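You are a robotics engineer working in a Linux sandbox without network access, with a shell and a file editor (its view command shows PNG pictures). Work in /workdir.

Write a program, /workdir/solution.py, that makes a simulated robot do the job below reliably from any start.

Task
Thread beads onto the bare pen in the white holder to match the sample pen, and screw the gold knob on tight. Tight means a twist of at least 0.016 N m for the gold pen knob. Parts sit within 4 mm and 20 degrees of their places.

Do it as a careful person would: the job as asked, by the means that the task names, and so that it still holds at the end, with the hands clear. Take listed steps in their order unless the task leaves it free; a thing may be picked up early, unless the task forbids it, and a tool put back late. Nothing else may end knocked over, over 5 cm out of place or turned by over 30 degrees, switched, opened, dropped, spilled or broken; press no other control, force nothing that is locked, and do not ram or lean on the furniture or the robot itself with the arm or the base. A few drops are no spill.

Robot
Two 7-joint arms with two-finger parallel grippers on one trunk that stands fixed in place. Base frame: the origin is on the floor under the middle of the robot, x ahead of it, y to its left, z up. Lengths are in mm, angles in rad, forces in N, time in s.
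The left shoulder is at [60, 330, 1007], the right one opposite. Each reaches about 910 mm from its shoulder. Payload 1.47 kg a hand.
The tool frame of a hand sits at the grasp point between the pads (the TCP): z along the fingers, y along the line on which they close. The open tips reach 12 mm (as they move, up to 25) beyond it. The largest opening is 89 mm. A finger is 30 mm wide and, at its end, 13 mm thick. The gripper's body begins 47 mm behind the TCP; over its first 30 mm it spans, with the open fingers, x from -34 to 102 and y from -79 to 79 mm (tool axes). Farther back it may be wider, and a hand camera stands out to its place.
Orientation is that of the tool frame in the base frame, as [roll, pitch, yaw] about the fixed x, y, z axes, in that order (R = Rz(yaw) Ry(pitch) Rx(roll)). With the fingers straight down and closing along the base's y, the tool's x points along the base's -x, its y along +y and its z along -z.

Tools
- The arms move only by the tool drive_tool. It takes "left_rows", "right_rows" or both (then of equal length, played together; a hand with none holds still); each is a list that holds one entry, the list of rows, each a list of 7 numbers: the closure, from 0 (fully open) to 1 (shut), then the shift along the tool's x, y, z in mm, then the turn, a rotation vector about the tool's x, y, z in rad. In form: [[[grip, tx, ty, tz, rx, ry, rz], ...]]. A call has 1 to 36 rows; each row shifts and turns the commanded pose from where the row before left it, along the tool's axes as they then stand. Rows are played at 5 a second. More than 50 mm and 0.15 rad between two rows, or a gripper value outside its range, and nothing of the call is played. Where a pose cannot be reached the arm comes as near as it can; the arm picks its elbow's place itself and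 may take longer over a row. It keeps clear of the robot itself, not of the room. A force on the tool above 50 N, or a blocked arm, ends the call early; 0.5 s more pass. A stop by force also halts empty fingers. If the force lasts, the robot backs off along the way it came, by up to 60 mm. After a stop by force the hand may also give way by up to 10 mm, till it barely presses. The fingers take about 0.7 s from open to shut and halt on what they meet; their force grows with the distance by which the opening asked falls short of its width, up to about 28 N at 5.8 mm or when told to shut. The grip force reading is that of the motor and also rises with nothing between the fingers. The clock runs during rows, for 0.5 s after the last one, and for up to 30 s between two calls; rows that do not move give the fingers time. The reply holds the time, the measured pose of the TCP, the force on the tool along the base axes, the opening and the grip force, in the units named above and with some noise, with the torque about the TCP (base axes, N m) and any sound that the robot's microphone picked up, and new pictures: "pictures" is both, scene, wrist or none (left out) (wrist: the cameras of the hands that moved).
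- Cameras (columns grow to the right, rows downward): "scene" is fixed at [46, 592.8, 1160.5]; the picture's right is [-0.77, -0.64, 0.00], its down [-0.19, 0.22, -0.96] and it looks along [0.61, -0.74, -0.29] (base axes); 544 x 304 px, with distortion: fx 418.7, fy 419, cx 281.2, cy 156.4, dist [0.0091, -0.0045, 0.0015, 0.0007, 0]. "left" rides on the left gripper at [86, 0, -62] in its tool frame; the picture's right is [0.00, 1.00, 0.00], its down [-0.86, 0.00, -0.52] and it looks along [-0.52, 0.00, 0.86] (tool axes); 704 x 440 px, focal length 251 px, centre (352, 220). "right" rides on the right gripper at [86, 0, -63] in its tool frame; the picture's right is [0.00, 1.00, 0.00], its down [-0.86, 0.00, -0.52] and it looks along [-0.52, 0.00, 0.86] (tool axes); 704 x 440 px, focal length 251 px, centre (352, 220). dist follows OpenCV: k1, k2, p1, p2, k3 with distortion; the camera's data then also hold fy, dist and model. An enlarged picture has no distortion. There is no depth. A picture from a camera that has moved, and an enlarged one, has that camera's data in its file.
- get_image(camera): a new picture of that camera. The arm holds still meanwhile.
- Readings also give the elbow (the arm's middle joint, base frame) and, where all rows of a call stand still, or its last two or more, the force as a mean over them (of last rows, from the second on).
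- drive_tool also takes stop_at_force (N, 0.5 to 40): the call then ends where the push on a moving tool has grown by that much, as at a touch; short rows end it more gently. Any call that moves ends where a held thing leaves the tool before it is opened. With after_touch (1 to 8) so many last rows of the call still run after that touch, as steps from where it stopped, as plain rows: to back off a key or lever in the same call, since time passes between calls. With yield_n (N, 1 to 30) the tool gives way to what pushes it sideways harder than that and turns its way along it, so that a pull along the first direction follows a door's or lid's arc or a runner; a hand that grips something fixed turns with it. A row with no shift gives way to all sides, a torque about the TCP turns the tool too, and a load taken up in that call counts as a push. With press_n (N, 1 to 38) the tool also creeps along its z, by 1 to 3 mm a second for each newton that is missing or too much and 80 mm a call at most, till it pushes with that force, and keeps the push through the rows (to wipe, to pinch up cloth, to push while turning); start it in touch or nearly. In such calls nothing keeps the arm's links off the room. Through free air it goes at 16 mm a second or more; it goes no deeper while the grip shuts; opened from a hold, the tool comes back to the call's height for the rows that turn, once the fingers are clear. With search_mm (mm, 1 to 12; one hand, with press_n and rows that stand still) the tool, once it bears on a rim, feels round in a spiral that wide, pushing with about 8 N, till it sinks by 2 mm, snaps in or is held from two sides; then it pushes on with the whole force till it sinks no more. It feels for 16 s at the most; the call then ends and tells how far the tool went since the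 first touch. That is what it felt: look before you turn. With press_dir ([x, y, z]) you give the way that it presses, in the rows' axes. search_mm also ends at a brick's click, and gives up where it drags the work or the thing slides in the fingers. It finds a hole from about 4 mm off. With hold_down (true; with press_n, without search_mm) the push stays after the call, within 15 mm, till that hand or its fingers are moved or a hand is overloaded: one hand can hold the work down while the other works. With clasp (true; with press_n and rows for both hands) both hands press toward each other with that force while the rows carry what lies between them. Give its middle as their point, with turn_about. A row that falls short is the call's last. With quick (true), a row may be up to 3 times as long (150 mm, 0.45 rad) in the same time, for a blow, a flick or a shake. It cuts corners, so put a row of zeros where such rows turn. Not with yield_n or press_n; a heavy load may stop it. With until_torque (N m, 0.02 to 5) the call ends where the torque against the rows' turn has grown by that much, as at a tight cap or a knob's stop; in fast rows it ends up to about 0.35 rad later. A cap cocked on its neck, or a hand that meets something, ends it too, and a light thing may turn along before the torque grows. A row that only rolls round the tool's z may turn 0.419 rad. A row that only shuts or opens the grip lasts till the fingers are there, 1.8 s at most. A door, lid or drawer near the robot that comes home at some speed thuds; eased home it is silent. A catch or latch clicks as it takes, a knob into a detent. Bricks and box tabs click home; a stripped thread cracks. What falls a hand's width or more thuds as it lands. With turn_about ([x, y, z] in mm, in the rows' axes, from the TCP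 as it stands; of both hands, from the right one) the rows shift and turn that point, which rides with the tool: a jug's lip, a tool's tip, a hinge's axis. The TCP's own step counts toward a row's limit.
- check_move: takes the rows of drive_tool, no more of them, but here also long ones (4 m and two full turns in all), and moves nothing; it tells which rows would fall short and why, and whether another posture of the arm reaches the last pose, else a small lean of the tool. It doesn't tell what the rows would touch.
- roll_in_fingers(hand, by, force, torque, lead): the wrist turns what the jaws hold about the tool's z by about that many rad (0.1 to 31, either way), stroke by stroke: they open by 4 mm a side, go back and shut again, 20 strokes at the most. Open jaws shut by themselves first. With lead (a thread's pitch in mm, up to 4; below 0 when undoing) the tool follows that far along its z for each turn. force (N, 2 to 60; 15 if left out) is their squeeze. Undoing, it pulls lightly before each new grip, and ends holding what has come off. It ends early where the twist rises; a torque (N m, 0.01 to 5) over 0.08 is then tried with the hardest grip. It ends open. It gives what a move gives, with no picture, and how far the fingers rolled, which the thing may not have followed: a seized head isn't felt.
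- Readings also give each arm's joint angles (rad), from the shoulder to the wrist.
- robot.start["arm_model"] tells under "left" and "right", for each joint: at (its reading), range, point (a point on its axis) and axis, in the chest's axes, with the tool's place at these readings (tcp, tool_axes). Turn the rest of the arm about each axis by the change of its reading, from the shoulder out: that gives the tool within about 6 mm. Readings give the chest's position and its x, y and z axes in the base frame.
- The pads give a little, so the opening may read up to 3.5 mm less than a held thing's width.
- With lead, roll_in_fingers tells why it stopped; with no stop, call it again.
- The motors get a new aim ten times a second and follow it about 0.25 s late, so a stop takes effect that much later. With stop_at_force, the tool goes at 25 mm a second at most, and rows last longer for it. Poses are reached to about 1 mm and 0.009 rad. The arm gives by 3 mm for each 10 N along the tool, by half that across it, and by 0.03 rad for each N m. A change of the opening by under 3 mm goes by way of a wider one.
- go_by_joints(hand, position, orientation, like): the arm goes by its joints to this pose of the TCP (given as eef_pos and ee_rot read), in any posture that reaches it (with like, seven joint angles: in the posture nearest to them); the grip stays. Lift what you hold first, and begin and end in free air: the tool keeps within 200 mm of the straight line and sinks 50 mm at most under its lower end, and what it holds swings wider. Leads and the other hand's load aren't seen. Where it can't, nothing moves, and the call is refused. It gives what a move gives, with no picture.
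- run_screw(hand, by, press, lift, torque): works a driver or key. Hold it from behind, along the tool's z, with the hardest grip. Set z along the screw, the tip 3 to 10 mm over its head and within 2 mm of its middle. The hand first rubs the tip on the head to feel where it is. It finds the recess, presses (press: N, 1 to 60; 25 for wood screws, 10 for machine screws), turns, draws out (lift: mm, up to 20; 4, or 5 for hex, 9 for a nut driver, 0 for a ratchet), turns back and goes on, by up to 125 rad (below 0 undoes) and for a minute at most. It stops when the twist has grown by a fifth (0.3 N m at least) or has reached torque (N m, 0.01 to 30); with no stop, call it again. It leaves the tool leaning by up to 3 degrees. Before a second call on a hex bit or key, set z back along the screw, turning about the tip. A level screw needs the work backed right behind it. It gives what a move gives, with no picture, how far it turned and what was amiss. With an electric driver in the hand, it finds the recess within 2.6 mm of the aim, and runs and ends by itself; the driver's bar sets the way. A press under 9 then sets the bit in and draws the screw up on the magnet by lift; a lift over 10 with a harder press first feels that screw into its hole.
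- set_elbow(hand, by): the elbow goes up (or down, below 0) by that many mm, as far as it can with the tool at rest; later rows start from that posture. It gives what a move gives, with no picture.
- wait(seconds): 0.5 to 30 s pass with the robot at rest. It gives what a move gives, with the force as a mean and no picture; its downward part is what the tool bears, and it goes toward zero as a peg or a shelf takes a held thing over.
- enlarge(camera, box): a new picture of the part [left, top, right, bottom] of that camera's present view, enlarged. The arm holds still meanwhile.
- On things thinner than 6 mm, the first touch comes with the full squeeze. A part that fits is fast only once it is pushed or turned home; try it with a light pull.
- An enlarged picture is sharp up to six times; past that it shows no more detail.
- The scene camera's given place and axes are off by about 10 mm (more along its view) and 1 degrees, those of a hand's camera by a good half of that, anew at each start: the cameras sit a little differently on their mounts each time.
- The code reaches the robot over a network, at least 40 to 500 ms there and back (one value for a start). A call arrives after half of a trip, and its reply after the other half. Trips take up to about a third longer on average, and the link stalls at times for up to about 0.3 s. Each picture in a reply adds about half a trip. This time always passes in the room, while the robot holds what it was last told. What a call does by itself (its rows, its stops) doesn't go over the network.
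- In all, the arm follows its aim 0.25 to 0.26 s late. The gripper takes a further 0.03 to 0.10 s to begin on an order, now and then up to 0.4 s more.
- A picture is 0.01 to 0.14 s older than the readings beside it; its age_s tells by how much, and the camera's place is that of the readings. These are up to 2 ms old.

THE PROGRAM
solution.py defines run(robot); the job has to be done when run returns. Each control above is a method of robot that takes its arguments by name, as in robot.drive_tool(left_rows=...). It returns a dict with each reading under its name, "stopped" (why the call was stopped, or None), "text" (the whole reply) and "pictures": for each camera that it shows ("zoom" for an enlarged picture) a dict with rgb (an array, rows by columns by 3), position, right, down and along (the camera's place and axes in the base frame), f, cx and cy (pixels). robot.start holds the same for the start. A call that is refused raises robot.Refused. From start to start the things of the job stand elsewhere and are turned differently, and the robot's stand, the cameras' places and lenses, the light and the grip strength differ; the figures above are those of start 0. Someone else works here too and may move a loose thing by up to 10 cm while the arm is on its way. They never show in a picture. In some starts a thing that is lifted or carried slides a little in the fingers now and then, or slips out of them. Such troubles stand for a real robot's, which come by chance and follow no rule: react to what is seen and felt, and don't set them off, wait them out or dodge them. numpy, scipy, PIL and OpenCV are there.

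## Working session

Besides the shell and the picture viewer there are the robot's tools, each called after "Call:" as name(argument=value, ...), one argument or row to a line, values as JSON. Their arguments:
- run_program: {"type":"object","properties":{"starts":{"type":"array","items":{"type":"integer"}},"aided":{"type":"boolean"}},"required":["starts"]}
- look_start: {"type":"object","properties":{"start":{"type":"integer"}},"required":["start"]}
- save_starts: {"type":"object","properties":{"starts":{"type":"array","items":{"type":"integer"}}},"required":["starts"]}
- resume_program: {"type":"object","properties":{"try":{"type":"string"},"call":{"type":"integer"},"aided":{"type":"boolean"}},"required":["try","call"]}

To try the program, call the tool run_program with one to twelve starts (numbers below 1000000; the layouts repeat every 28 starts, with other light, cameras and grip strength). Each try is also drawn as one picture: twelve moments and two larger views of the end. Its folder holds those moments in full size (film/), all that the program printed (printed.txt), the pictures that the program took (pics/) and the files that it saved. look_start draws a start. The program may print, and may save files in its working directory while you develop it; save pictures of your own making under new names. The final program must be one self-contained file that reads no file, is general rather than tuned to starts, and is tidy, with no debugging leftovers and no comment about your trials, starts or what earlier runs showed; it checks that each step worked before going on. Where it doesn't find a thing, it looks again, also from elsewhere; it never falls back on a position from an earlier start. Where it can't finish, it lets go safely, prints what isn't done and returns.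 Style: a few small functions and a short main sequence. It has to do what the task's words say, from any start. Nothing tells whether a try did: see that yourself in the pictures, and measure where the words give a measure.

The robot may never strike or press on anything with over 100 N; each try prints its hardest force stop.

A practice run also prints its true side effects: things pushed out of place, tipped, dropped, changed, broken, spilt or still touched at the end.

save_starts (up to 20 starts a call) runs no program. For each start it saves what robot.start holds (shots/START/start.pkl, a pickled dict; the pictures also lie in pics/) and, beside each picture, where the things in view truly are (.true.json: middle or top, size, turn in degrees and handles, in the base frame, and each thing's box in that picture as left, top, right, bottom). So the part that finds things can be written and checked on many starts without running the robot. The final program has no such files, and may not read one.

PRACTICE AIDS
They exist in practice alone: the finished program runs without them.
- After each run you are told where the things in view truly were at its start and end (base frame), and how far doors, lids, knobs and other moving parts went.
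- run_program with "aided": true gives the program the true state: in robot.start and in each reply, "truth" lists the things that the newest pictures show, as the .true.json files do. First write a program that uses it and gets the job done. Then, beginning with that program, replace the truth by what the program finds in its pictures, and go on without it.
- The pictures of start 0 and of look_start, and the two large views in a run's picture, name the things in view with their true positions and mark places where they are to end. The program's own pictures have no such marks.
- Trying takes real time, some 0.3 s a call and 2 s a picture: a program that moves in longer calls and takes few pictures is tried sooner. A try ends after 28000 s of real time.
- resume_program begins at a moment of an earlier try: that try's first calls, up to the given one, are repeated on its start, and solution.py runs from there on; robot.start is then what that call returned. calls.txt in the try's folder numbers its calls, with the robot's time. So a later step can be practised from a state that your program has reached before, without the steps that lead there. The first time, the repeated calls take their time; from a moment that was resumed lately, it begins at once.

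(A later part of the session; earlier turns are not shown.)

```bash
cd /workdir && cat src/f_arm.py src/g_plan.py
```

```text
# ---------------------------------------------------------------- the arms

OPEN = 88.9                     # the gripper's largest opening
CLEAR = 952.0                   # a height at which the hand passes over the pens
EYE = np.array([86, 0, -62])    # the camera in the tool frame
NEAREST, FARTHEST = 260, 638    # usable distances from a shoulder to its wrist
PEEK = 55                       # height over a grasp from which the part is looked at once more
LIMB = 55                       # radius of wrist and forearm


def hand_boxes(opening):
    """Low and high corners of boxes that cover the hand's +y half: pad, finger, links, knuckle, body, camera."""
    y, tip = opening / 2, 25 - max(opening - 20, 0) ** 2 / 365
    return np.array([[[-15, y - 2, tip - 40], [15, y + 6, tip]], [[-8, y, tip - 40], [8, y + 13, tip - 6]],
                     [[-14, y, -45], [14, y + 31, tip - 40]], [[-7, 0, -87], [7, 86, -43]],
                     [[-28, 0, -90], [28, 50, -46]], [[-38, 0, -200], [38, 50, -90]],
                     [[-57, 0, -120], [0, 17, -80]], [[0, 0, -125], [108, 13, -65]]])


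def box_points(boxes, count=2):
    """Points of both halves of these boxes of the hand; `count` of them along each edge in x."""
    half = np.vstack([grid(np.linspace(*box[:, 0], count), box[:, 1], box[:, 2]) for box in boxes])
    return np.vstack([half, half * [1, -1, 1]])


class Arm:
    """One arm. `pose` is where its hand reads to be, `aim` where it was last told to be."""

    def __init__(self, robot, side):
        self.robot, self.side, self.sign = robot, side, 1 if side == "left" else -1
        self.shoulder = np.array([60, 330 * self.sign, 1007])
        self.rest = Pose(np.array([380, 480 * self.sign, 1080]), lean(0, 10))
        self.opening = OPEN     # what the fingers are told with the next rows
        self.read(robot.start)
        self.first_pose = self.pose
        self.mount = self.grey = self.other = self.taken_at = None

    def read(self, reply, aim=None):
        self.pose = Pose(np.array(reply[f"{self.side}_eef_pos"]),
                         Rotation.from_euler("xyz", reply[f"{self.side}_ee_rot"]).as_matrix())
        self.width = reply[f"{self.side}_grip_width"]
        aim = aim or self.pose
        self.aim = Pose(self.pose.p + np.clip(aim.p - self.pose.p, -0.7, 0.7),
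                        self.pose.R @ rot(np.clip(rotvec(self.pose.R.T @ aim.R), -0.0045, 0.0045)))

    # -- reach and room; these take many hand poses at once

    def wrist(self, p, R):
        flange, along = p - 247 * R[..., 2], R[..., 2]
        return flange + 76 * unit(np.cross(along, np.cross(self.shoulder - flange, along)))

    def stretch(self, p, R):
        return length(self.wrist(p, R) - self.shoulder)

    def bearings(self, p, R):
        """The direction from the shoulder to the wrist, and the hand's heading against it."""
        outward = (self.wrist(p, R) - self.shoulder) @ [1, 1j, 0]
        return np.angle(outward), np.angle(R[..., 1] @ [1j, -1, 0] / outward)

    def lifted(self, p, R, level=CLEAR):
        lowest = np.minimum(p[..., 2] + (R[..., 2, :] @ box_points(hand_boxes(30)).T).min(-1), self.wrist(p, R)[..., 2] - LIMB)
        return p + np.maximum(level - lowest, 0)[..., None] * UP

    def room(self, p, R, balls, opening):
        """The least gap between the balls and the hand or forearm, as a share of the gap that is wished for."""
        local = (balls[:, :3] - p[:, None]) @ R
        local[..., 1] = abs(local[..., 1])
        gaps = [(box_distance(local, *box) - balls[:, 3]) / (4 if box[1, 2] > 0 else 10) for box in hand_boxes(opening)]
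        wrist = self.wrist(p, R)
        bend = np.sqrt(np.maximum(325 ** 2 - self.stretch(p, R) ** 2 / 4, 0))
        elbow = (wrist + self.shoulder) / 2 + 0.6 * bend[:, None] * UP
        gaps += [(length(balls[:, :3] - point[:, None]) - balls[:, 3] - LIMB) / 20
                 for point in (p - 230 * R[..., 2], *np.linspace(wrist, elbow, 7))]
        return np.min(gaps, (0, 2))

    def effort(self, p, R, balls, opening):
        """How hard each pose is to come down to among the balls; infinite where it cannot be done."""
        stretch = np.array([self.stretch(p, R), self.stretch(self.lifted(p, R), R)])
        roll = abs(self.bearings(p, R)[1])
        lowest = p[:, 2] + (R[:, 2] @ box_points(hand_boxes(opening)[2:]).T).min(1)
        within = (stretch.min(0) > NEAREST) & (stretch.max(0) < FARTHEST) & (roll < 2.7) & (lowest > BOARD + 10)
        room = np.zeros(len(p))
        room[within] = self.room(p[within], R[within], balls, opening)
        cost = 20 * np.maximum(1 - room, 0) ** 2 + (roll / 1.2) ** 2 + (np.maximum(stretch.max(0) - 570, 0) / 25) ** 2
        return np.where(room > 0.25, cost, np.inf)

    # -- moving

    def play(self, rows, goal, **limits):
        """Play rows that lead to the goal. False if the hand was stopped or fell short."""
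        start, way = self.aim.p, unit(goal.p - self.aim.p)
        rows = [[float(np.clip(1 - self.opening / OPEN, 0, 1)), *map(float, row)] for row in rows]
        for first in range(0, len(rows), 36):
            reply = self.robot.drive_tool(**{f"{self.side}_rows": [rows[first:first + 36]]}, **limits)
            self.read(reply, goal)
            if reply["stopped"]:
                self.read(reply, Pose(start + way * ((self.pose.p - start) @ way), self.pose.R))
                return False
        return length(self.pose.p - goal.p) < 3 and angle_between(self.pose.R, goal.R) < 0.05

    def move(self, *goals, step=35, **limits):
        """Go in straight lines through the goals."""
        rows = []
        for start, goal in zip((self.aim, *goals), goals):
            change = start.inverse() @ goal
            turn = rotvec(change.R)
            count = int(max(length(change.p) / step, length(turn) / (0.44 if "quick" in limits else 0.14)) + 0.99)
            rows += [[*rot(-turn * k / count) @ change.p / count, *turn / count] for k in range(count)]
        return not rows or self.play(rows, goals[-1], **limits)

    def feel(self, start, way, distances, force=2.5):
        """Go slowly to these distances from a pose along a way. False if the hand met something."""
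        return self.move(*[start.shifted(distance * way) for distance in distances], step=4.5, stop_at_force=force)

    def land(self, pose):
        """Come down to a pose from above, the last stretch by feel. False if something is in the way."""
        self.move(pose.shifted(PEEK * UP), pose.shifted(22 * UP))
        if not self.feel(pose, UP, (8, 5, 3, 2, 1, 0)):
            if self.pose.p[2] > pose.p[2] + 2.5:
                return False
            self.move(self.aim.shifted(0.7 * UP))
        return True

    def set_width(self, width):
        self.opening = width
        self.play([[0] * 6], self.aim)

    def holds(self, kind):
        return abs(self.width - kind.width) < 3.3

    def way_up(self, pose):
        """The pose lifted over the pens, and a higher one from which the arm may swing by its joints."""
        high = self.lifted(pose.p, pose.R, CLEAR + 45)
        while self.stretch(high, pose.R) > FARTHEST - 18:
            high = high + 10 * unit((self.shoulder - high) * (1 - UP))
        return Pose(self.lifted(pose.p, pose.R), pose.R), Pose(high, pose.R)

    def swing(self, goal):
        """Rise, swing over the pens and come down to the goal. False if the arm does not get there."""
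        self.move(*self.way_up(self.aim))
        low, high = self.way_up(goal)
        outward, roll = self.bearings(high.p, high.R)
        try:
            self.read(self.robot.go_by_joints(
                hand=self.side, position=high.p.tolist(), orientation=Rotation.from_matrix(high.R).as_euler("xyz").tolist(),
                like=[float(-self.sign * outward), 0, 0, 1.5, 0, 0.8, float(self.sign * roll)]))
        except self.robot.Refused:
            return False
        return length(high.p - goal.p) < 1 or self.move(low, goal)

    def park(self):
        return length(self.pose.p - self.rest.p) < 10 or self.swing(self.rest)

    def travel(self, goal):
        return self.other.park() and self.swing(goal)

    # -- seeing

    def picture(self, box):
        return self.robot.enlarge(camera=self.side, box=[int(edge) for edge in box])["pictures"]["zoom"]

    def zoom(self, point, factor=6):
        """An enlarged view round a point."""
        first = self.robot.start["pictures"][self.side]
        pixel = Camera(first, self.mount).pixels((self.first_pose @ self.pose.inverse() @ Pose(point)).p)
        size = np.array(first["rgb"].shape[1::-1])
        corner = np.clip(pixel - size / factor / 2, 0, size - size / factor).round()
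        return View(self.picture(np.r_[corner, corner + (size / factor).round()]), self.mount, self.grey)


# ---------------------------------------------------------------- the desk and where the hands go on it

# Hand poses (x, y, z, heading, tilt) from which the left camera sees the table; the right one's are mirrored.
SURVEY = [(500, 220, 1060, -10, 35), (620, 340, 1050, -75, 42), (680, 170, 1040, -60, 20),
          (560, 40, 1050, 15, 22), (470, 60, 1050, -25, 45)]
PLAY = 12       # the fingers come down this much wider than a part
TILTS = [-20, -10, 0, 5, 10, 15, 20, 25, 30, 35, 40, 45, 55, 65, 75]    # of a hand against a part's hole (degrees)
DRAG = 55       # how far a part that no hand can grip is drawn
DETOUR = 16     # the effort at which it pays to set a part aside and take it anew


def stack_top(beads):
    return COLLAR_Z + sum(kind.shape.height for kind in beads)


class Desk:
    """The two arms and what is known of the things on the desk."""

    def __init__(self, robot):
        self.arms = left, right = Arm(robot, "left"), Arm(robot, "right")
        left.other, right.other = right, left
        self.threaded = []
        self.board = self.pen = self.sample = self.spots = None

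    def survey(self):
        """Find everything afresh, each time from slightly other places. The first survey calibrates the cameras."""
        views = []
        for arm in self.arms:
            pictures = []
            for x, y, z, heading, tilt in SURVEY:
                aside = 0 if arm.mount is None else rng.uniform(-25, 25)
                if arm.travel(Pose(np.array([x, arm.sign * y + aside, z]), lean(arm.sign * heading, tilt))):
                    pictures.append(arm.picture([100, 0, 604, 315]))
            if len(pictures) < 3:
                raise GiveUp(f"the {arm.side} hand cannot look over the table")
            if arm.mount is None:
                arm.mount, arm.grey = calibrate(pictures), table_grey(pictures)
            views += [View(picture, arm.mount, arm.grey) for picture in pictures]
        self.board = find_board(views)
        self.pen, self.sample = find_pens(views)
        tops = [TopView(views, support + 7) for support in (TABLE, BOARD)]
        self.spots = {kind: spots(kind, views, tops, self.board) for kind in BEADS + [KNOB] if kind not in self.threaded}

    def obstacles(self, but=None):
        parts = [[*places[0], kind.shape.radius + 1] for kind, places in self.spots.items() if kind is not but]
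        return np.vstack([pen_balls(self.pen, stack_top(self.threaded)), pen_balls(self.sample), *parts])

    def hidden(self, point, eyes):
        """For each eye: whether a pen stands between it and the point."""
        offs = np.array([pen.at(z) - point for pen in (self.pen, self.sample) for z in range(30, 190, 10)])
        offs = offs[length(offs[:, :2]) > 40]
        return length(np.cross(unit(eyes - point)[:, None], offs)).min(1) < 20

    def views_of(self, point, slant, tilt, factor):
        """Views of a point from above, slanting by so many degrees; each is taken from another side."""
        headings = np.arange(-120, 121, 30)
        R = lean(headings, tilt)
        away = rot(np.radians(headings)[:, None] * UP) @ [-np.tan(np.radians(slant)), 0, 1]
        eyes = point + away * (1020 + (R[0] @ EYE)[2] - point[2])
        p = eyes - R @ EYE
        costs = np.array([arm.effort(p, R, self.obstacles(), OPEN) + 9 * self.hidden(point, eyes)
                          + length(arm.pose.p - point) / 200 for arm in self.arms])
        for which, i in zip(*np.unravel_index(np.argsort(costs, None), costs.shape)):
            arm = self.arms[which]
            if np.isfinite(costs[which, i]) and arm.travel(Pose(p[i], R[i])):
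                yield arm.zoom(point, factor)


def round_rod(pen, held, height):
    """Hand poses in steps of 10 degrees round a pen that bring a held part onto its axis at this height."""
    R = pen.R @ rot(np.radians(np.arange(0, 360, 10))[:, None] * UP) @ held.R.T
    return pen.at(height) - R @ held.p, R


def rod_efforts(desk, arm, held):
    p, R = round_rod(desk.pen, held, TIP_Z - 15)
    return arm.effort(p, R, pen_balls(desk.sample), 34)


def in_hand(tilt):
    """A part's pose in a hand that leans by so much against its hole, with the TCP on the hole's axis."""
    R = lean(0, tilt).T
    return Pose(-R[:, 2] * 11 / max(abs(R[0, 2]), 11 / 19), R)


def underside(kind, part):
    return part.p[2] + (kind.shape.points @ part.R[2]).min()


def grasps(kind, part, board):
    """Hand poses on a part with the pads just clear of the ground: p, R, tilt, how far the part is within the pads."""
    across = kind.first + 90 + np.arange(0, 360, 360 / kind.grips)
    heading, flip, tilt, side = grid(across, [0] if kind is KNOB else [0, 180], TILTS, [-11, -8, -4, 0, 4, 8, 11]).T
    R = part.R @ lean(heading, tilt + flip)
    keep = (R[:, 2, 2] < -0.65) & (abs(R[:, 2, 1]) < 0.5)
    R, tilt, side = R[keep], tilt[keep], side[keep]
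    p = part.p - side[:, None] * R[..., 0] - 18 * R[..., 2]
    tips = box_points(hand_boxes(kind.width + PLAY)[:2], 9) @ R.transpose(0, 2, 1)
    for _ in range(2):
        points = p[:, None] + tips
        ground = np.maximum(np.where(off_board(board, points) > 1.5, TABLE, BOARD), underside(kind, part))
        p = p + R[..., 2] * (np.maximum(ground + 1 - points[..., 2], 0).max(1) / R[:, 2, 2])[:, None]
    return p, R, tilt, np.minimum(25 - ((part.p - p) * R[..., 2]).sum(1), 15 - abs(side))


def cheapest(arms, costs, p, R):
    """The arm and the pose with the least cost, or None. There is a row of costs for each arm."""
    which, i = np.unravel_index(np.argmin(costs), np.shape(costs))
    note('   cheapest', np.min(costs), which)
    return (arms[which], Pose(p[i], R[i])) if np.isfinite(np.min(costs)) else None


def plan_grasp(desk, kind, part, failed, stay=None):
    """The arm and hand pose that suit both taking the part and threading it, or None.

    Grasps like the failed ones are shunned, and those near the present pose of the arm `stay` are liked."""
    p, R, tilt, hold = grasps(kind, part, desk.board)
    costs = 2 * np.maximum(6 - hold, 0) ** 1.3 + abs(tilt - 10) / 15 + 5 * abs(R[:, 2, 1])
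    costs = np.where(hold > (2.5 if kind.grips == 36 else 0.5), costs, np.inf)
    costs += 6 * desk.hidden(part.p, p + R @ EYE + PEEK * UP)
    costs += sum(4 * (R[..., 1] @ grasp.R[:, 1]) ** 10 for grasp in failed)
    totals = []
    for arm in desk.arms:
        at_rod = np.array([min(rod_efforts(desk, arm, in_hand(angle)).min(), DETOUR) for angle in TILTS])
        total = costs + at_rod[np.searchsorted(TILTS, tilt)]
        if stay:
            total += 4 * (angle_between(R, stay.pose.R) if arm is stay else 2)
        usable = np.isfinite(total)
        total[usable] += arm.effort(p[usable], R[usable], desk.obstacles(but=kind), kind.width + PLAY)
        totals.append(total)
    if len(p): which, i = np.unravel_index(np.argmin(totals), np.shape(totals)); note('plan', kind.name, which, 'cost', np.min(totals), 'tilt', tilt[i], 'hold', hold[i], 'held', R[i].T @ (part.p - p[i]), 'roll', desk.arms[which].bearings(p[i], R[i])[1])
    return cheapest(desk.arms, totals, p, R) if len(p) else None


def crowding(desk, kind, places):
    """How poor these places are for a part: near other things or the board's edge, or far from the arm at the pen."""
    balls = desk.obstacles(but=kind)
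    gaps = length(places[:, None, :2] - balls[:, :2]) - balls[:, 3]
    shoulder = min((arm.shoulder for arm in desk.arms), key=lambda point: length(point - desk.pen.p))
    return (15 * np.exp(-gaps / np.where(balls[:, 2] > BOARD + 15, 50, 20)).max(1)
            + off_board(desk.board, places, 30) / 5 + length(places - shoulder) / 40)


def plan_set_down(desk, arm, kind, held):
    """The hand pose that sets a held part down on a free spot of the board, lying as it did."""
    part = arm.taken_at @ held
    x, y, turn = grid(range(-70, 71, 20), range(-140, 141, 20), np.radians(range(-90, 91, 30))).T
    places = desk.board.p + np.c_[x, y, 0 * x + part.p[2] - underside(kind, part)] @ desk.board.R.T
    R = rot(turn[:, None] * UP) @ arm.taken_at.R
    p = places - R @ held.p
    costs = arm.effort(p, R, desk.obstacles(but=kind), kind.width + PLAY) + crowding(desk, kind, places)
    return cheapest([arm], [costs], p, R)


def plan_drag(desk, kind, part):
    """The arm and the pose of its open hand with one finger beside a part, to draw it sideways into the open."""
    heading, tilt, side = grid(range(0, 360, 5), range(0, 36, 5), [-1, 1]).T
    R = lean(heading, tilt)
    way, ground = side[:, None] * R[..., 1], underside(kind, part)
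    corner = np.r_[part.p[:2], ground + 1] - 4 * np.cross(R[..., 1], UP) + (OPEN / 2 - kind.shape.radius - 3) * way
    p = corner - R @ [-15, 0, 12]
    tips = p[:, None] + box_points(hand_boxes(OPEN)[:1]) @ R.transpose(0, 2, 1)
    blocked = (off_board(desk.board, np.hstack([tips, tips + DRAG * way[:, None]])).min(1) < 2) & (ground < BOARD - 1)
    costs = [sum(arm.effort(p + k * way, R, desk.obstacles(but=kind), OPEN) for k in (0, DRAG / 2, DRAG)) / 2
             + crowding(desk, kind, part.p + DRAG * way) + np.where(blocked, np.inf, 0) for arm in desk.arms]
    return cheapest(desk.arms, costs, p, R)


def plan_strokes(desk, knob):
    """The arm, its first pose on the knob and the angle (rad) through which it can turn the knob at a time."""
    options = []
    for arm, tilt in product(desk.arms, range(0, 61, 5)):
        p, R = round_rod(knob, in_hand(tilt), 0)
        effort = arm.effort(p, R, pen_balls(desk.sample), KNOB.width + PLAY)
        for first, steps in product(range(36), range(2, 25)):
            cost = effort[first - np.arange(steps + 1)].max() + 150 / steps + tilt / 6
            options.append((cost, arm, Pose(p[first], R[first]), np.radians(10 * steps)))
    cost, *plan = min(options, key=lambda option: option[0])
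    note('strokes', cost, plan[0].side, plan[2], np.degrees(np.arccos(min(1, -plan[1].axis @ knob.axis))))
    if not np.isfinite(cost):
        raise GiveUp("no hand can turn the knob")
    return plan
```

```bash
cd /workdir; cat mk.sh; wc -l solution.py src/*.py dev/debug.py; cat src/h_task.py; cat dev/debug.py; ls runs
```

```text
cat src/*.py dev/debug.py > solution.py; python -m py_compile solution.py && python -m pyflakes solution.py 2>/dev/null
  1181 solution.py
    82 src/a_geo.py
   100 src/b_shapes.py
   118 src/c_view.py
   123 src/d_fit.py
    80 src/e_find.py
   170 src/f_arm.py
   184 src/g_plan.py
   257 src/h_task.py
    67 dev/debug.py
  2362 total

# ---------------------------------------------------------------- the job

GAP = 8                             # between a held part and the rod's tip before threading
NUDGES = [0, -1.2, 1.2, -2.4, 2.4]  # where the hole is tried, along the camera's heading
PITCH, THREAD = 0.7, 4.2            # pitch and length of the knob's thread


def read_sample(desk):
    """The beads of the sample pen from the bottom up; they have to fill the rod."""
    for _ in range(2):
        for view in islice(desk.views_of(desk.sample.at(110), 45, 50, 2.5), 4):
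            order = beads_on(desk.sample, view, TIP_Z - 12)
            if len(set(order)) == len(order) and 3 < TIP_Z - stack_top(order) < 12:
                return order
        desk.survey()
    raise GiveUp("the sample pen could not be read")


def find(desk, kind):
    """A close view of a loose part and its pose in that view."""
    for count in (1, 3, 5, 8):
        if count > 1:
            desk.survey()
        for place in desk.spots[kind][:count]:
            for view in islice(desk.views_of(place, 25, 35, 6), 1):
                if pose := locate(kind, view, place):
                    desk.spots[kind] = pose.p[None]
                    return view, pose
    raise GiveUp(f"the {kind.name} was not found")


def approach(desk, kind, failed):
    """Bring a hand over a part and look again. Gives the arm, the grasp and the part's pose, or None."""
    sighting = find(desk, kind)
    part = at_rest(kind, [sighting], desk.board)
    plan = plan_grasp(desk, kind, part, failed)
    for _ in range(3):
        if not plan:
            return drag(desk, kind, part)
        arm, grasp = plan
        failed.append(grasp)
        arm.opening = kind.width + 30
        if not arm.travel(grasp.shifted(PEEK * UP)):
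            return None
        view = arm.zoom(part.p)
        if not (pose := locate(kind, view, part.p)):
            return None
        part = at_rest(kind, [sighting, (view, pose)], desk.board)
        plan = plan_grasp(desk, kind, part, failed[:-1], stay=arm)
        if plan and plan[0] is arm and angle_between(plan[1].R, grasp.R) < 0.3:
            return *plan, part
    return None


def drag(desk, kind, part):
    """Draw a part that no hand can grip out of its corner with one finger."""
    if not (plan := plan_drag(desk, kind, part)):
        raise GiveUp(f"no hand can reach the {kind.name}")
    arm, start = plan
    way = start.R[:, 1] * np.sign((start.p - part.p) @ start.R[:, 1])
    arm.opening = OPEN
    if arm.travel(start.shifted(PEEK * UP)) and arm.land(start):
        arm.feel(arm.aim, way, range(3, DRAG, 3), force=4)
        desk.spots[kind] = (part.p + max((arm.pose.p - start.p) @ way - 3, 0) * way)[None]
        arm.move(arm.aim.shifted(3 * UP - 4 * way))


def grip(arm, grasp, kind, part):
    """Come down on a part and grip it. Gives its pose in the hand, or None."""
    arm.opening = kind.width + PLAY
    if not arm.land(grasp):
        return None
    arm.set_width(kind.width - 5)
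    if not arm.holds(kind):
        arm.set_width(kind.width + PLAY)
        return None
    arm.taken_at = arm.aim
    held = arm.pose.inverse() @ part
    upside_down = kind is not KNOB and held.axis[2] > 0
    return Pose(held.p * [1, 0, 1], held.R @ rot([np.pi * upside_down, 0, 0]))


def set_down(arm, pose):
    """Set what the hand holds down with the hand at this pose."""
    if arm.taken_at and arm.width > arm.opening + 1.5 and arm.travel(pose.shifted(PEEK * UP)):
        arm.land(pose)
        arm.set_width(arm.width + PLAY)
    arm.taken_at = None


def pick(desk, kind):
    """Take a part in a way that lets it be threaded. Gives the arm and the part's pose in its hand."""
    failed = []
    for _ in range(8):
        if not (over := approach(desk, kind, failed)):
            continue
        arm, grasp, part = over
        if not (held := grip(arm, grasp, kind, part)):
            continue
        if np.isfinite(rod_efforts(desk, arm, held).min()):
            return arm, held
        _, spot = plan_set_down(desk, arm, kind, held) or (arm, grasp)
        set_down(arm, spot)
        desk.spots[kind], failed = (spot @ held).p[None], []
    raise GiveUp(f"the {kind.name} could not be picked up")


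def find_tip(desk, arm, kind, held):
    """Carry a part over the bare pen and set the pen's place by its tip. Gives a hand pose there; None if it fell."""
    for attempt in range(4):
        p, R = round_rod(desk.pen, held, TIP_Z + 25)
        i = np.argmin(rod_efforts(desk, arm, held) + attempt * rng.random(len(p)))
        over, aside = Pose(arm.lifted(p[i], R[i]), R[i]), R[i, :, 1]
        views = []
        for go, side in ((arm.travel, -40), (arm.move, 40)):
            if not (go(over.shifted(side * aside - 12 * np.cross(aside, UP))) and arm.holds(kind)):
                break
            views.append(arm.zoom(desk.pen.at(TIP_Z)))
        if not arm.holds(kind):
            return None
        if len(views) == 2 and (tip := rod_tip(views, desk.pen)) is not None:
            desk.pen = desk.pen.shifted(tip - desk.pen.at(TIP_Z))
            return over
        if attempt % 2 == 0:
            desk.survey()
    raise GiveUp("the tip of the bare pen was not found")


def on_axis(hand, pen, held, height):
    """The pose nearest to that of the hand which has the held part upright on the pen's axis."""
    R = turn_onto(hand.R @ held.axis, pen.axis) @ hand.R
    return Pose(pen.at(height) - R @ held.p, R)


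def line_ups(desk, kind):
    """Fetch a part and line it up over the rod, again and again until the caller is content.

    Yields the arm and the hand pose at which the part's lower end is level with the tip."""
    level = TIP_Z + kind.shape.height / 2
    for _ in range(5):
        arm, held = pick(desk, kind)
        for nudge in NUDGES:
            if not (over := find_tip(desk, arm, kind, held)):
                break
            arm.move(over, on_axis(over, desk.pen, held, level + GAP))
            if not arm.holds(kind):
                break
            guess = arm.pose @ held
            seen = arm.pose.inverse() @ follow(kind, arm.zoom(guess.p, 5), guess)
            note('held', held.p, held.axis, 'seen', seen.p, seen.axis)
            start = on_axis(arm.aim, desk.pen, seen, level)
            start = start.shifted(nudge * np.cross(start.R[:, 1], desk.pen.axis))
            arm.move(start.shifted(4 * desk.pen.axis))
            if not arm.holds(kind):
                break
            yield arm, start
            if not arm.taken_at:
                break
            arm.move(start.shifted(GAP * desk.pen.axis), step=8)
        set_down(arm, arm.taken_at)
    raise GiveUp(f"the {kind.name} could not be put on the rod")


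def release(arm, kind, pen):
    """Let go of a part on the rod and draw the hand up along the pen."""
    arm.set_width(kind.width + PLAY)
    arm.taken_at = None
    arm.move(arm.aim.shifted(45 * pen.axis), step=23)


def carries(desk, beads):
    """Whether the bare pen shows just these beads."""
    views = islice(desk.views_of(desk.pen.at(110), 45, 50, 2.5), 3)
    return any(beads_on(desk.pen, view, stack_top(beads) - 2) == beads for view in views)


def thread_bead(desk, kind):
    depth = min(kind.shape.height + 15, TIP_Z - stack_top(desk.threaded) - 4)
    for arm, start in line_ups(desk, kind):
        arm.feel(start, -desk.pen.axis, np.r_[-2:5:1.2, np.linspace(7, depth, 6)], force=3.5)
        note('depth', (start.p - arm.pose.p) @ desk.pen.axis, depth)
        if (start.p - arm.pose.p) @ desk.pen.axis > 7 or not arm.holds(kind):
            release(arm, kind, desk.pen)
            if carries(desk, desk.threaded + [kind]):
                break
    desk.threaded.append(kind)
    del desk.spots[kind]


def screwed(knob, hand, angle, step, press=0.0):
    """The poses of a hand that turns clockwise about the knob's axis, down its thread and a little deeper."""
    local = knob.inverse() @ hand
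    return [knob @ Pose(-(press + PITCH * turn / (2 * np.pi)) * UP, rot(-turn * UP)) @ local
            for turn in np.linspace(0, angle, int(abs(angle) / step) + 2)]


def start_knob(desk):
    """Set the knob on the rod and turn it till a light pull no longer lifts it. Gives its pose."""
    for arm, start in line_ups(desk, KNOB):
        knob = Pose(desk.pen.at(TIP_Z + KNOB.shape.height / 2 - 1.5), desk.pen.R)
        if arm.feel(start, -knob.axis, np.r_[-3:6:0.7]):
            continue
        note('knob depth', (start.p - arm.pose.p) @ knob.axis)
        arm.move(*screwed(knob, arm.aim, 0.2, 0.05))
        seated = arm.aim
        if not arm.feel(seated, knob.axis, np.r_[0.6:5:0.6], force=3) and arm.holds(KNOB):
            arm.move(seated.shifted(0.7 * knob.axis))
            release(arm, KNOB, desk.pen)
            return knob


def tighten_knob(desk, knob):
    """Turn the knob stroke by stroke, pressing the holder down, until the twist rises and then rises further."""
    arm, first, sweep = plan_strokes(desk, knob)
    step = 0.3 / (1 + 2.5 * length(first.axis + knob.axis))
    loose = 2 * np.pi * THREAD / PITCH - 1.8
    arm.opening = KNOB.width + PLAY
    if not (arm.travel(first.shifted(22 * knob.axis)) and arm.feel(first, knob.axis, (4, 2, 0))):
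        raise GiveUp("the knob could not be reached")
    turned = 0.0
    while turned < 1.6 * loose:
        arm.set_width(KNOB.width - 5)
        if not arm.holds(KNOB):
            raise GiveUp("the knob is not on the rod")
        hand = first.shifted(-min(PITCH * turned / (2 * np.pi), THREAD) * knob.axis)
        if turned < loose - 0.2:
            free = arm.move(*screwed(knob, hand, min(sweep, loose - turned), step, 1.2), quick=True, until_torque=0.06)
        else:
            free = arm.move(*screwed(knob, hand, sweep - 0.35, 0.06, 1.2), until_torque=0.025)
        tight = not free and not arm.move(*screwed(knob, arm.aim, 0.35, 0.025), until_torque=0.04)
        angle = (rotvec(hand.R @ arm.pose.R.T) @ knob.axis + 0.5) % (2 * np.pi) - 0.5
        turned += angle
        note('stroke', turned, angle, free, tight)
        if tight:
            return release(arm, KNOB, desk.pen)
        arm.set_width(KNOB.width + PLAY)
        arm.move(*screwed(knob, hand, angle, 1.4 * step)[::-1], quick=True)
    raise GiveUp("the knob did not come tight")


def run(robot):
    desk = Desk(robot)
    left_to_do = "threading the beads and screwing the knob on"
    try:
        desk.survey()
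        for kind in read_sample(desk):
            thread_bead(desk, kind)
        left_to_do = "screwing the knob on"
        tighten_knob(desk, start_knob(desk))
    except (GiveUp, robot.Refused) as reason:
        print(f"Not done: {left_to_do} ({reason}).")
    for arm in desk.arms:
        set_down(arm, arm.taken_at)
        if arm.opening < KNOB.width:
            arm.set_width(KNOB.width + PLAY)
        arm.park()


# ======== development hooks
import pickle, time, traceback
np.set_printoptions(precision=2, suppress=True, linewidth=200)
_LOG, _F, _S = [], open('debug.txt', 'w'), dict(t=0, truth={}, n=0)
def _fmt(x): return f'{x:.2f}' if isinstance(x, float) else str(x)
def note(*a): print(f"[{_S['n']} {_S['t']:.0f}s]", *map(_fmt, a), file=_F, flush=True)
class _Robot:
    def __init__(s, r): s.r, s.start, s.Refused = r, r.start, r.Refused
    def __getattr__(s, name):
        def call(**k):
            try: r = getattr(s.r, name)(**k)
            except s.Refused as e: note('REFUSED', name, str(e)[:200], k if name == 'go_by_joints' else ''); raise
            _S['n'] += 1; _S['t'] = r.get('time_s', _S['t'])
            for t in r.get('truth') or []:
                if 'size' in t: _S['truth'][t['name']] = t
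            extra = [l for l in r['text'].split('\n') if any(w in l for w in ('sound', 'heard', 'short', 'microphone'))]
            if name == 'drive_tool':
                side = 'left' if 'left_rows' in k else 'right'; _S['last'] = r
                if r['stopped']: note('   stopped', str(r['stopped'])[:70], np.array(r[side + '_force']), np.array(r[side + '_moment']))
            if extra: note('   text', extra)
            return r
        return call
def _keep(v): return dict(png=v.png, eye=v.eye, axes=v.axes, f=v.f, centre=v.centre, grey=v.grey, n=v.n)
_vi = View.__init__
def _init(s, picture, mount=np.zeros(7), grey=np.zeros(3)):
    _vi(s, picture, mount, grey); s.grey = grey; s.n = _S['n']; s.rgb = picture['rgb']
View.__init__ = _init
View.png = property(lambda s: cv2.imencode('.png', s.rgb)[1])
def _plain(x):
    if isinstance(x, View): return _keep(x)
    if isinstance(x, Pose): return ('pose', x.p, x.R)
    if isinstance(x, Kind): return x.name
    if isinstance(x, (list, tuple)): return [_plain(y) for y in x]
    return x
def _show(x):
    if isinstance(x, Pose): return f'{x.p} ax{x.axis}'
    if isinstance(x, (list, tuple)): return ' '.join(_show(y) for y in x)
    if isinstance(x, Kind): return x.name[:3]
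    return _fmt(x)
def _wrap(name, keep=True):
    f = globals()[name]
    def g(*a):
        r = f(*a); tr = ''
        key = 'bare pen stand' if name == 'rod_tip' else a[0].name.replace('gold', 'gold pen') if isinstance(a[0], Kind) else None
        if key in _S['truth']: t = _S['truth'][key]; tr = f"TRUE {t['centre']} tilt {t['tilt']}"
        note('  ' + name, '->', _show(r), tr)
        if keep: _LOG.append((name, _plain(a), _plain(r), _S['truth'].get(key)))
        return r
    globals()[name] = g
for _n in ('locate', 'follow', 'rod_tip', 'beads_on'): _wrap(_n)
for _n in ('at_rest', 'find_pens', 'find_board'): _wrap(_n, False)
_sw = Arm.set_width
def _set_width(s, w):
    _sw(s, w)
    if w < 16.1: note('   width', s.side, w, '->', s.width, _S['last'][s.side + '_gripper_force'], np.array(_S['last'][s.side + '_force']), 'at', s.pose.p)
Arm.set_width = _set_width
_sv = Desk.survey
def _survey(s):
    note('SURVEY'); _sv(s); note('  spots', {k.name[:3]: p[0].round().tolist() for k, p in s.spots.items()}, [a.mount for a in s.arms])
Desk.survey = _survey
_run = run
def run(robot):
    try: _run(_Robot(robot))
    except Exception: note(traceback.format_exc()); print(traceback.format_exc()[-600:])
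    note('END'); pickle.dump(_LOG, open('log.pkl', 'wb'))
002_start1
004_start1
005_start1
006_start1
007_start4
008_start4
009_start0
009_start5
010_start0
010_start5
011_start13
012_start1
013_start1
014_start1
015_start1
016_start1
017_start1
018_start0
018_start10
018_start15
018_start2
018_start24
018_start6
019_start33
019_start39
019_start41
019_start45
019_start47
019_start49
019_start50
019_start53
019_start55
020_start1
021_start1
021_start12
021_start3
```

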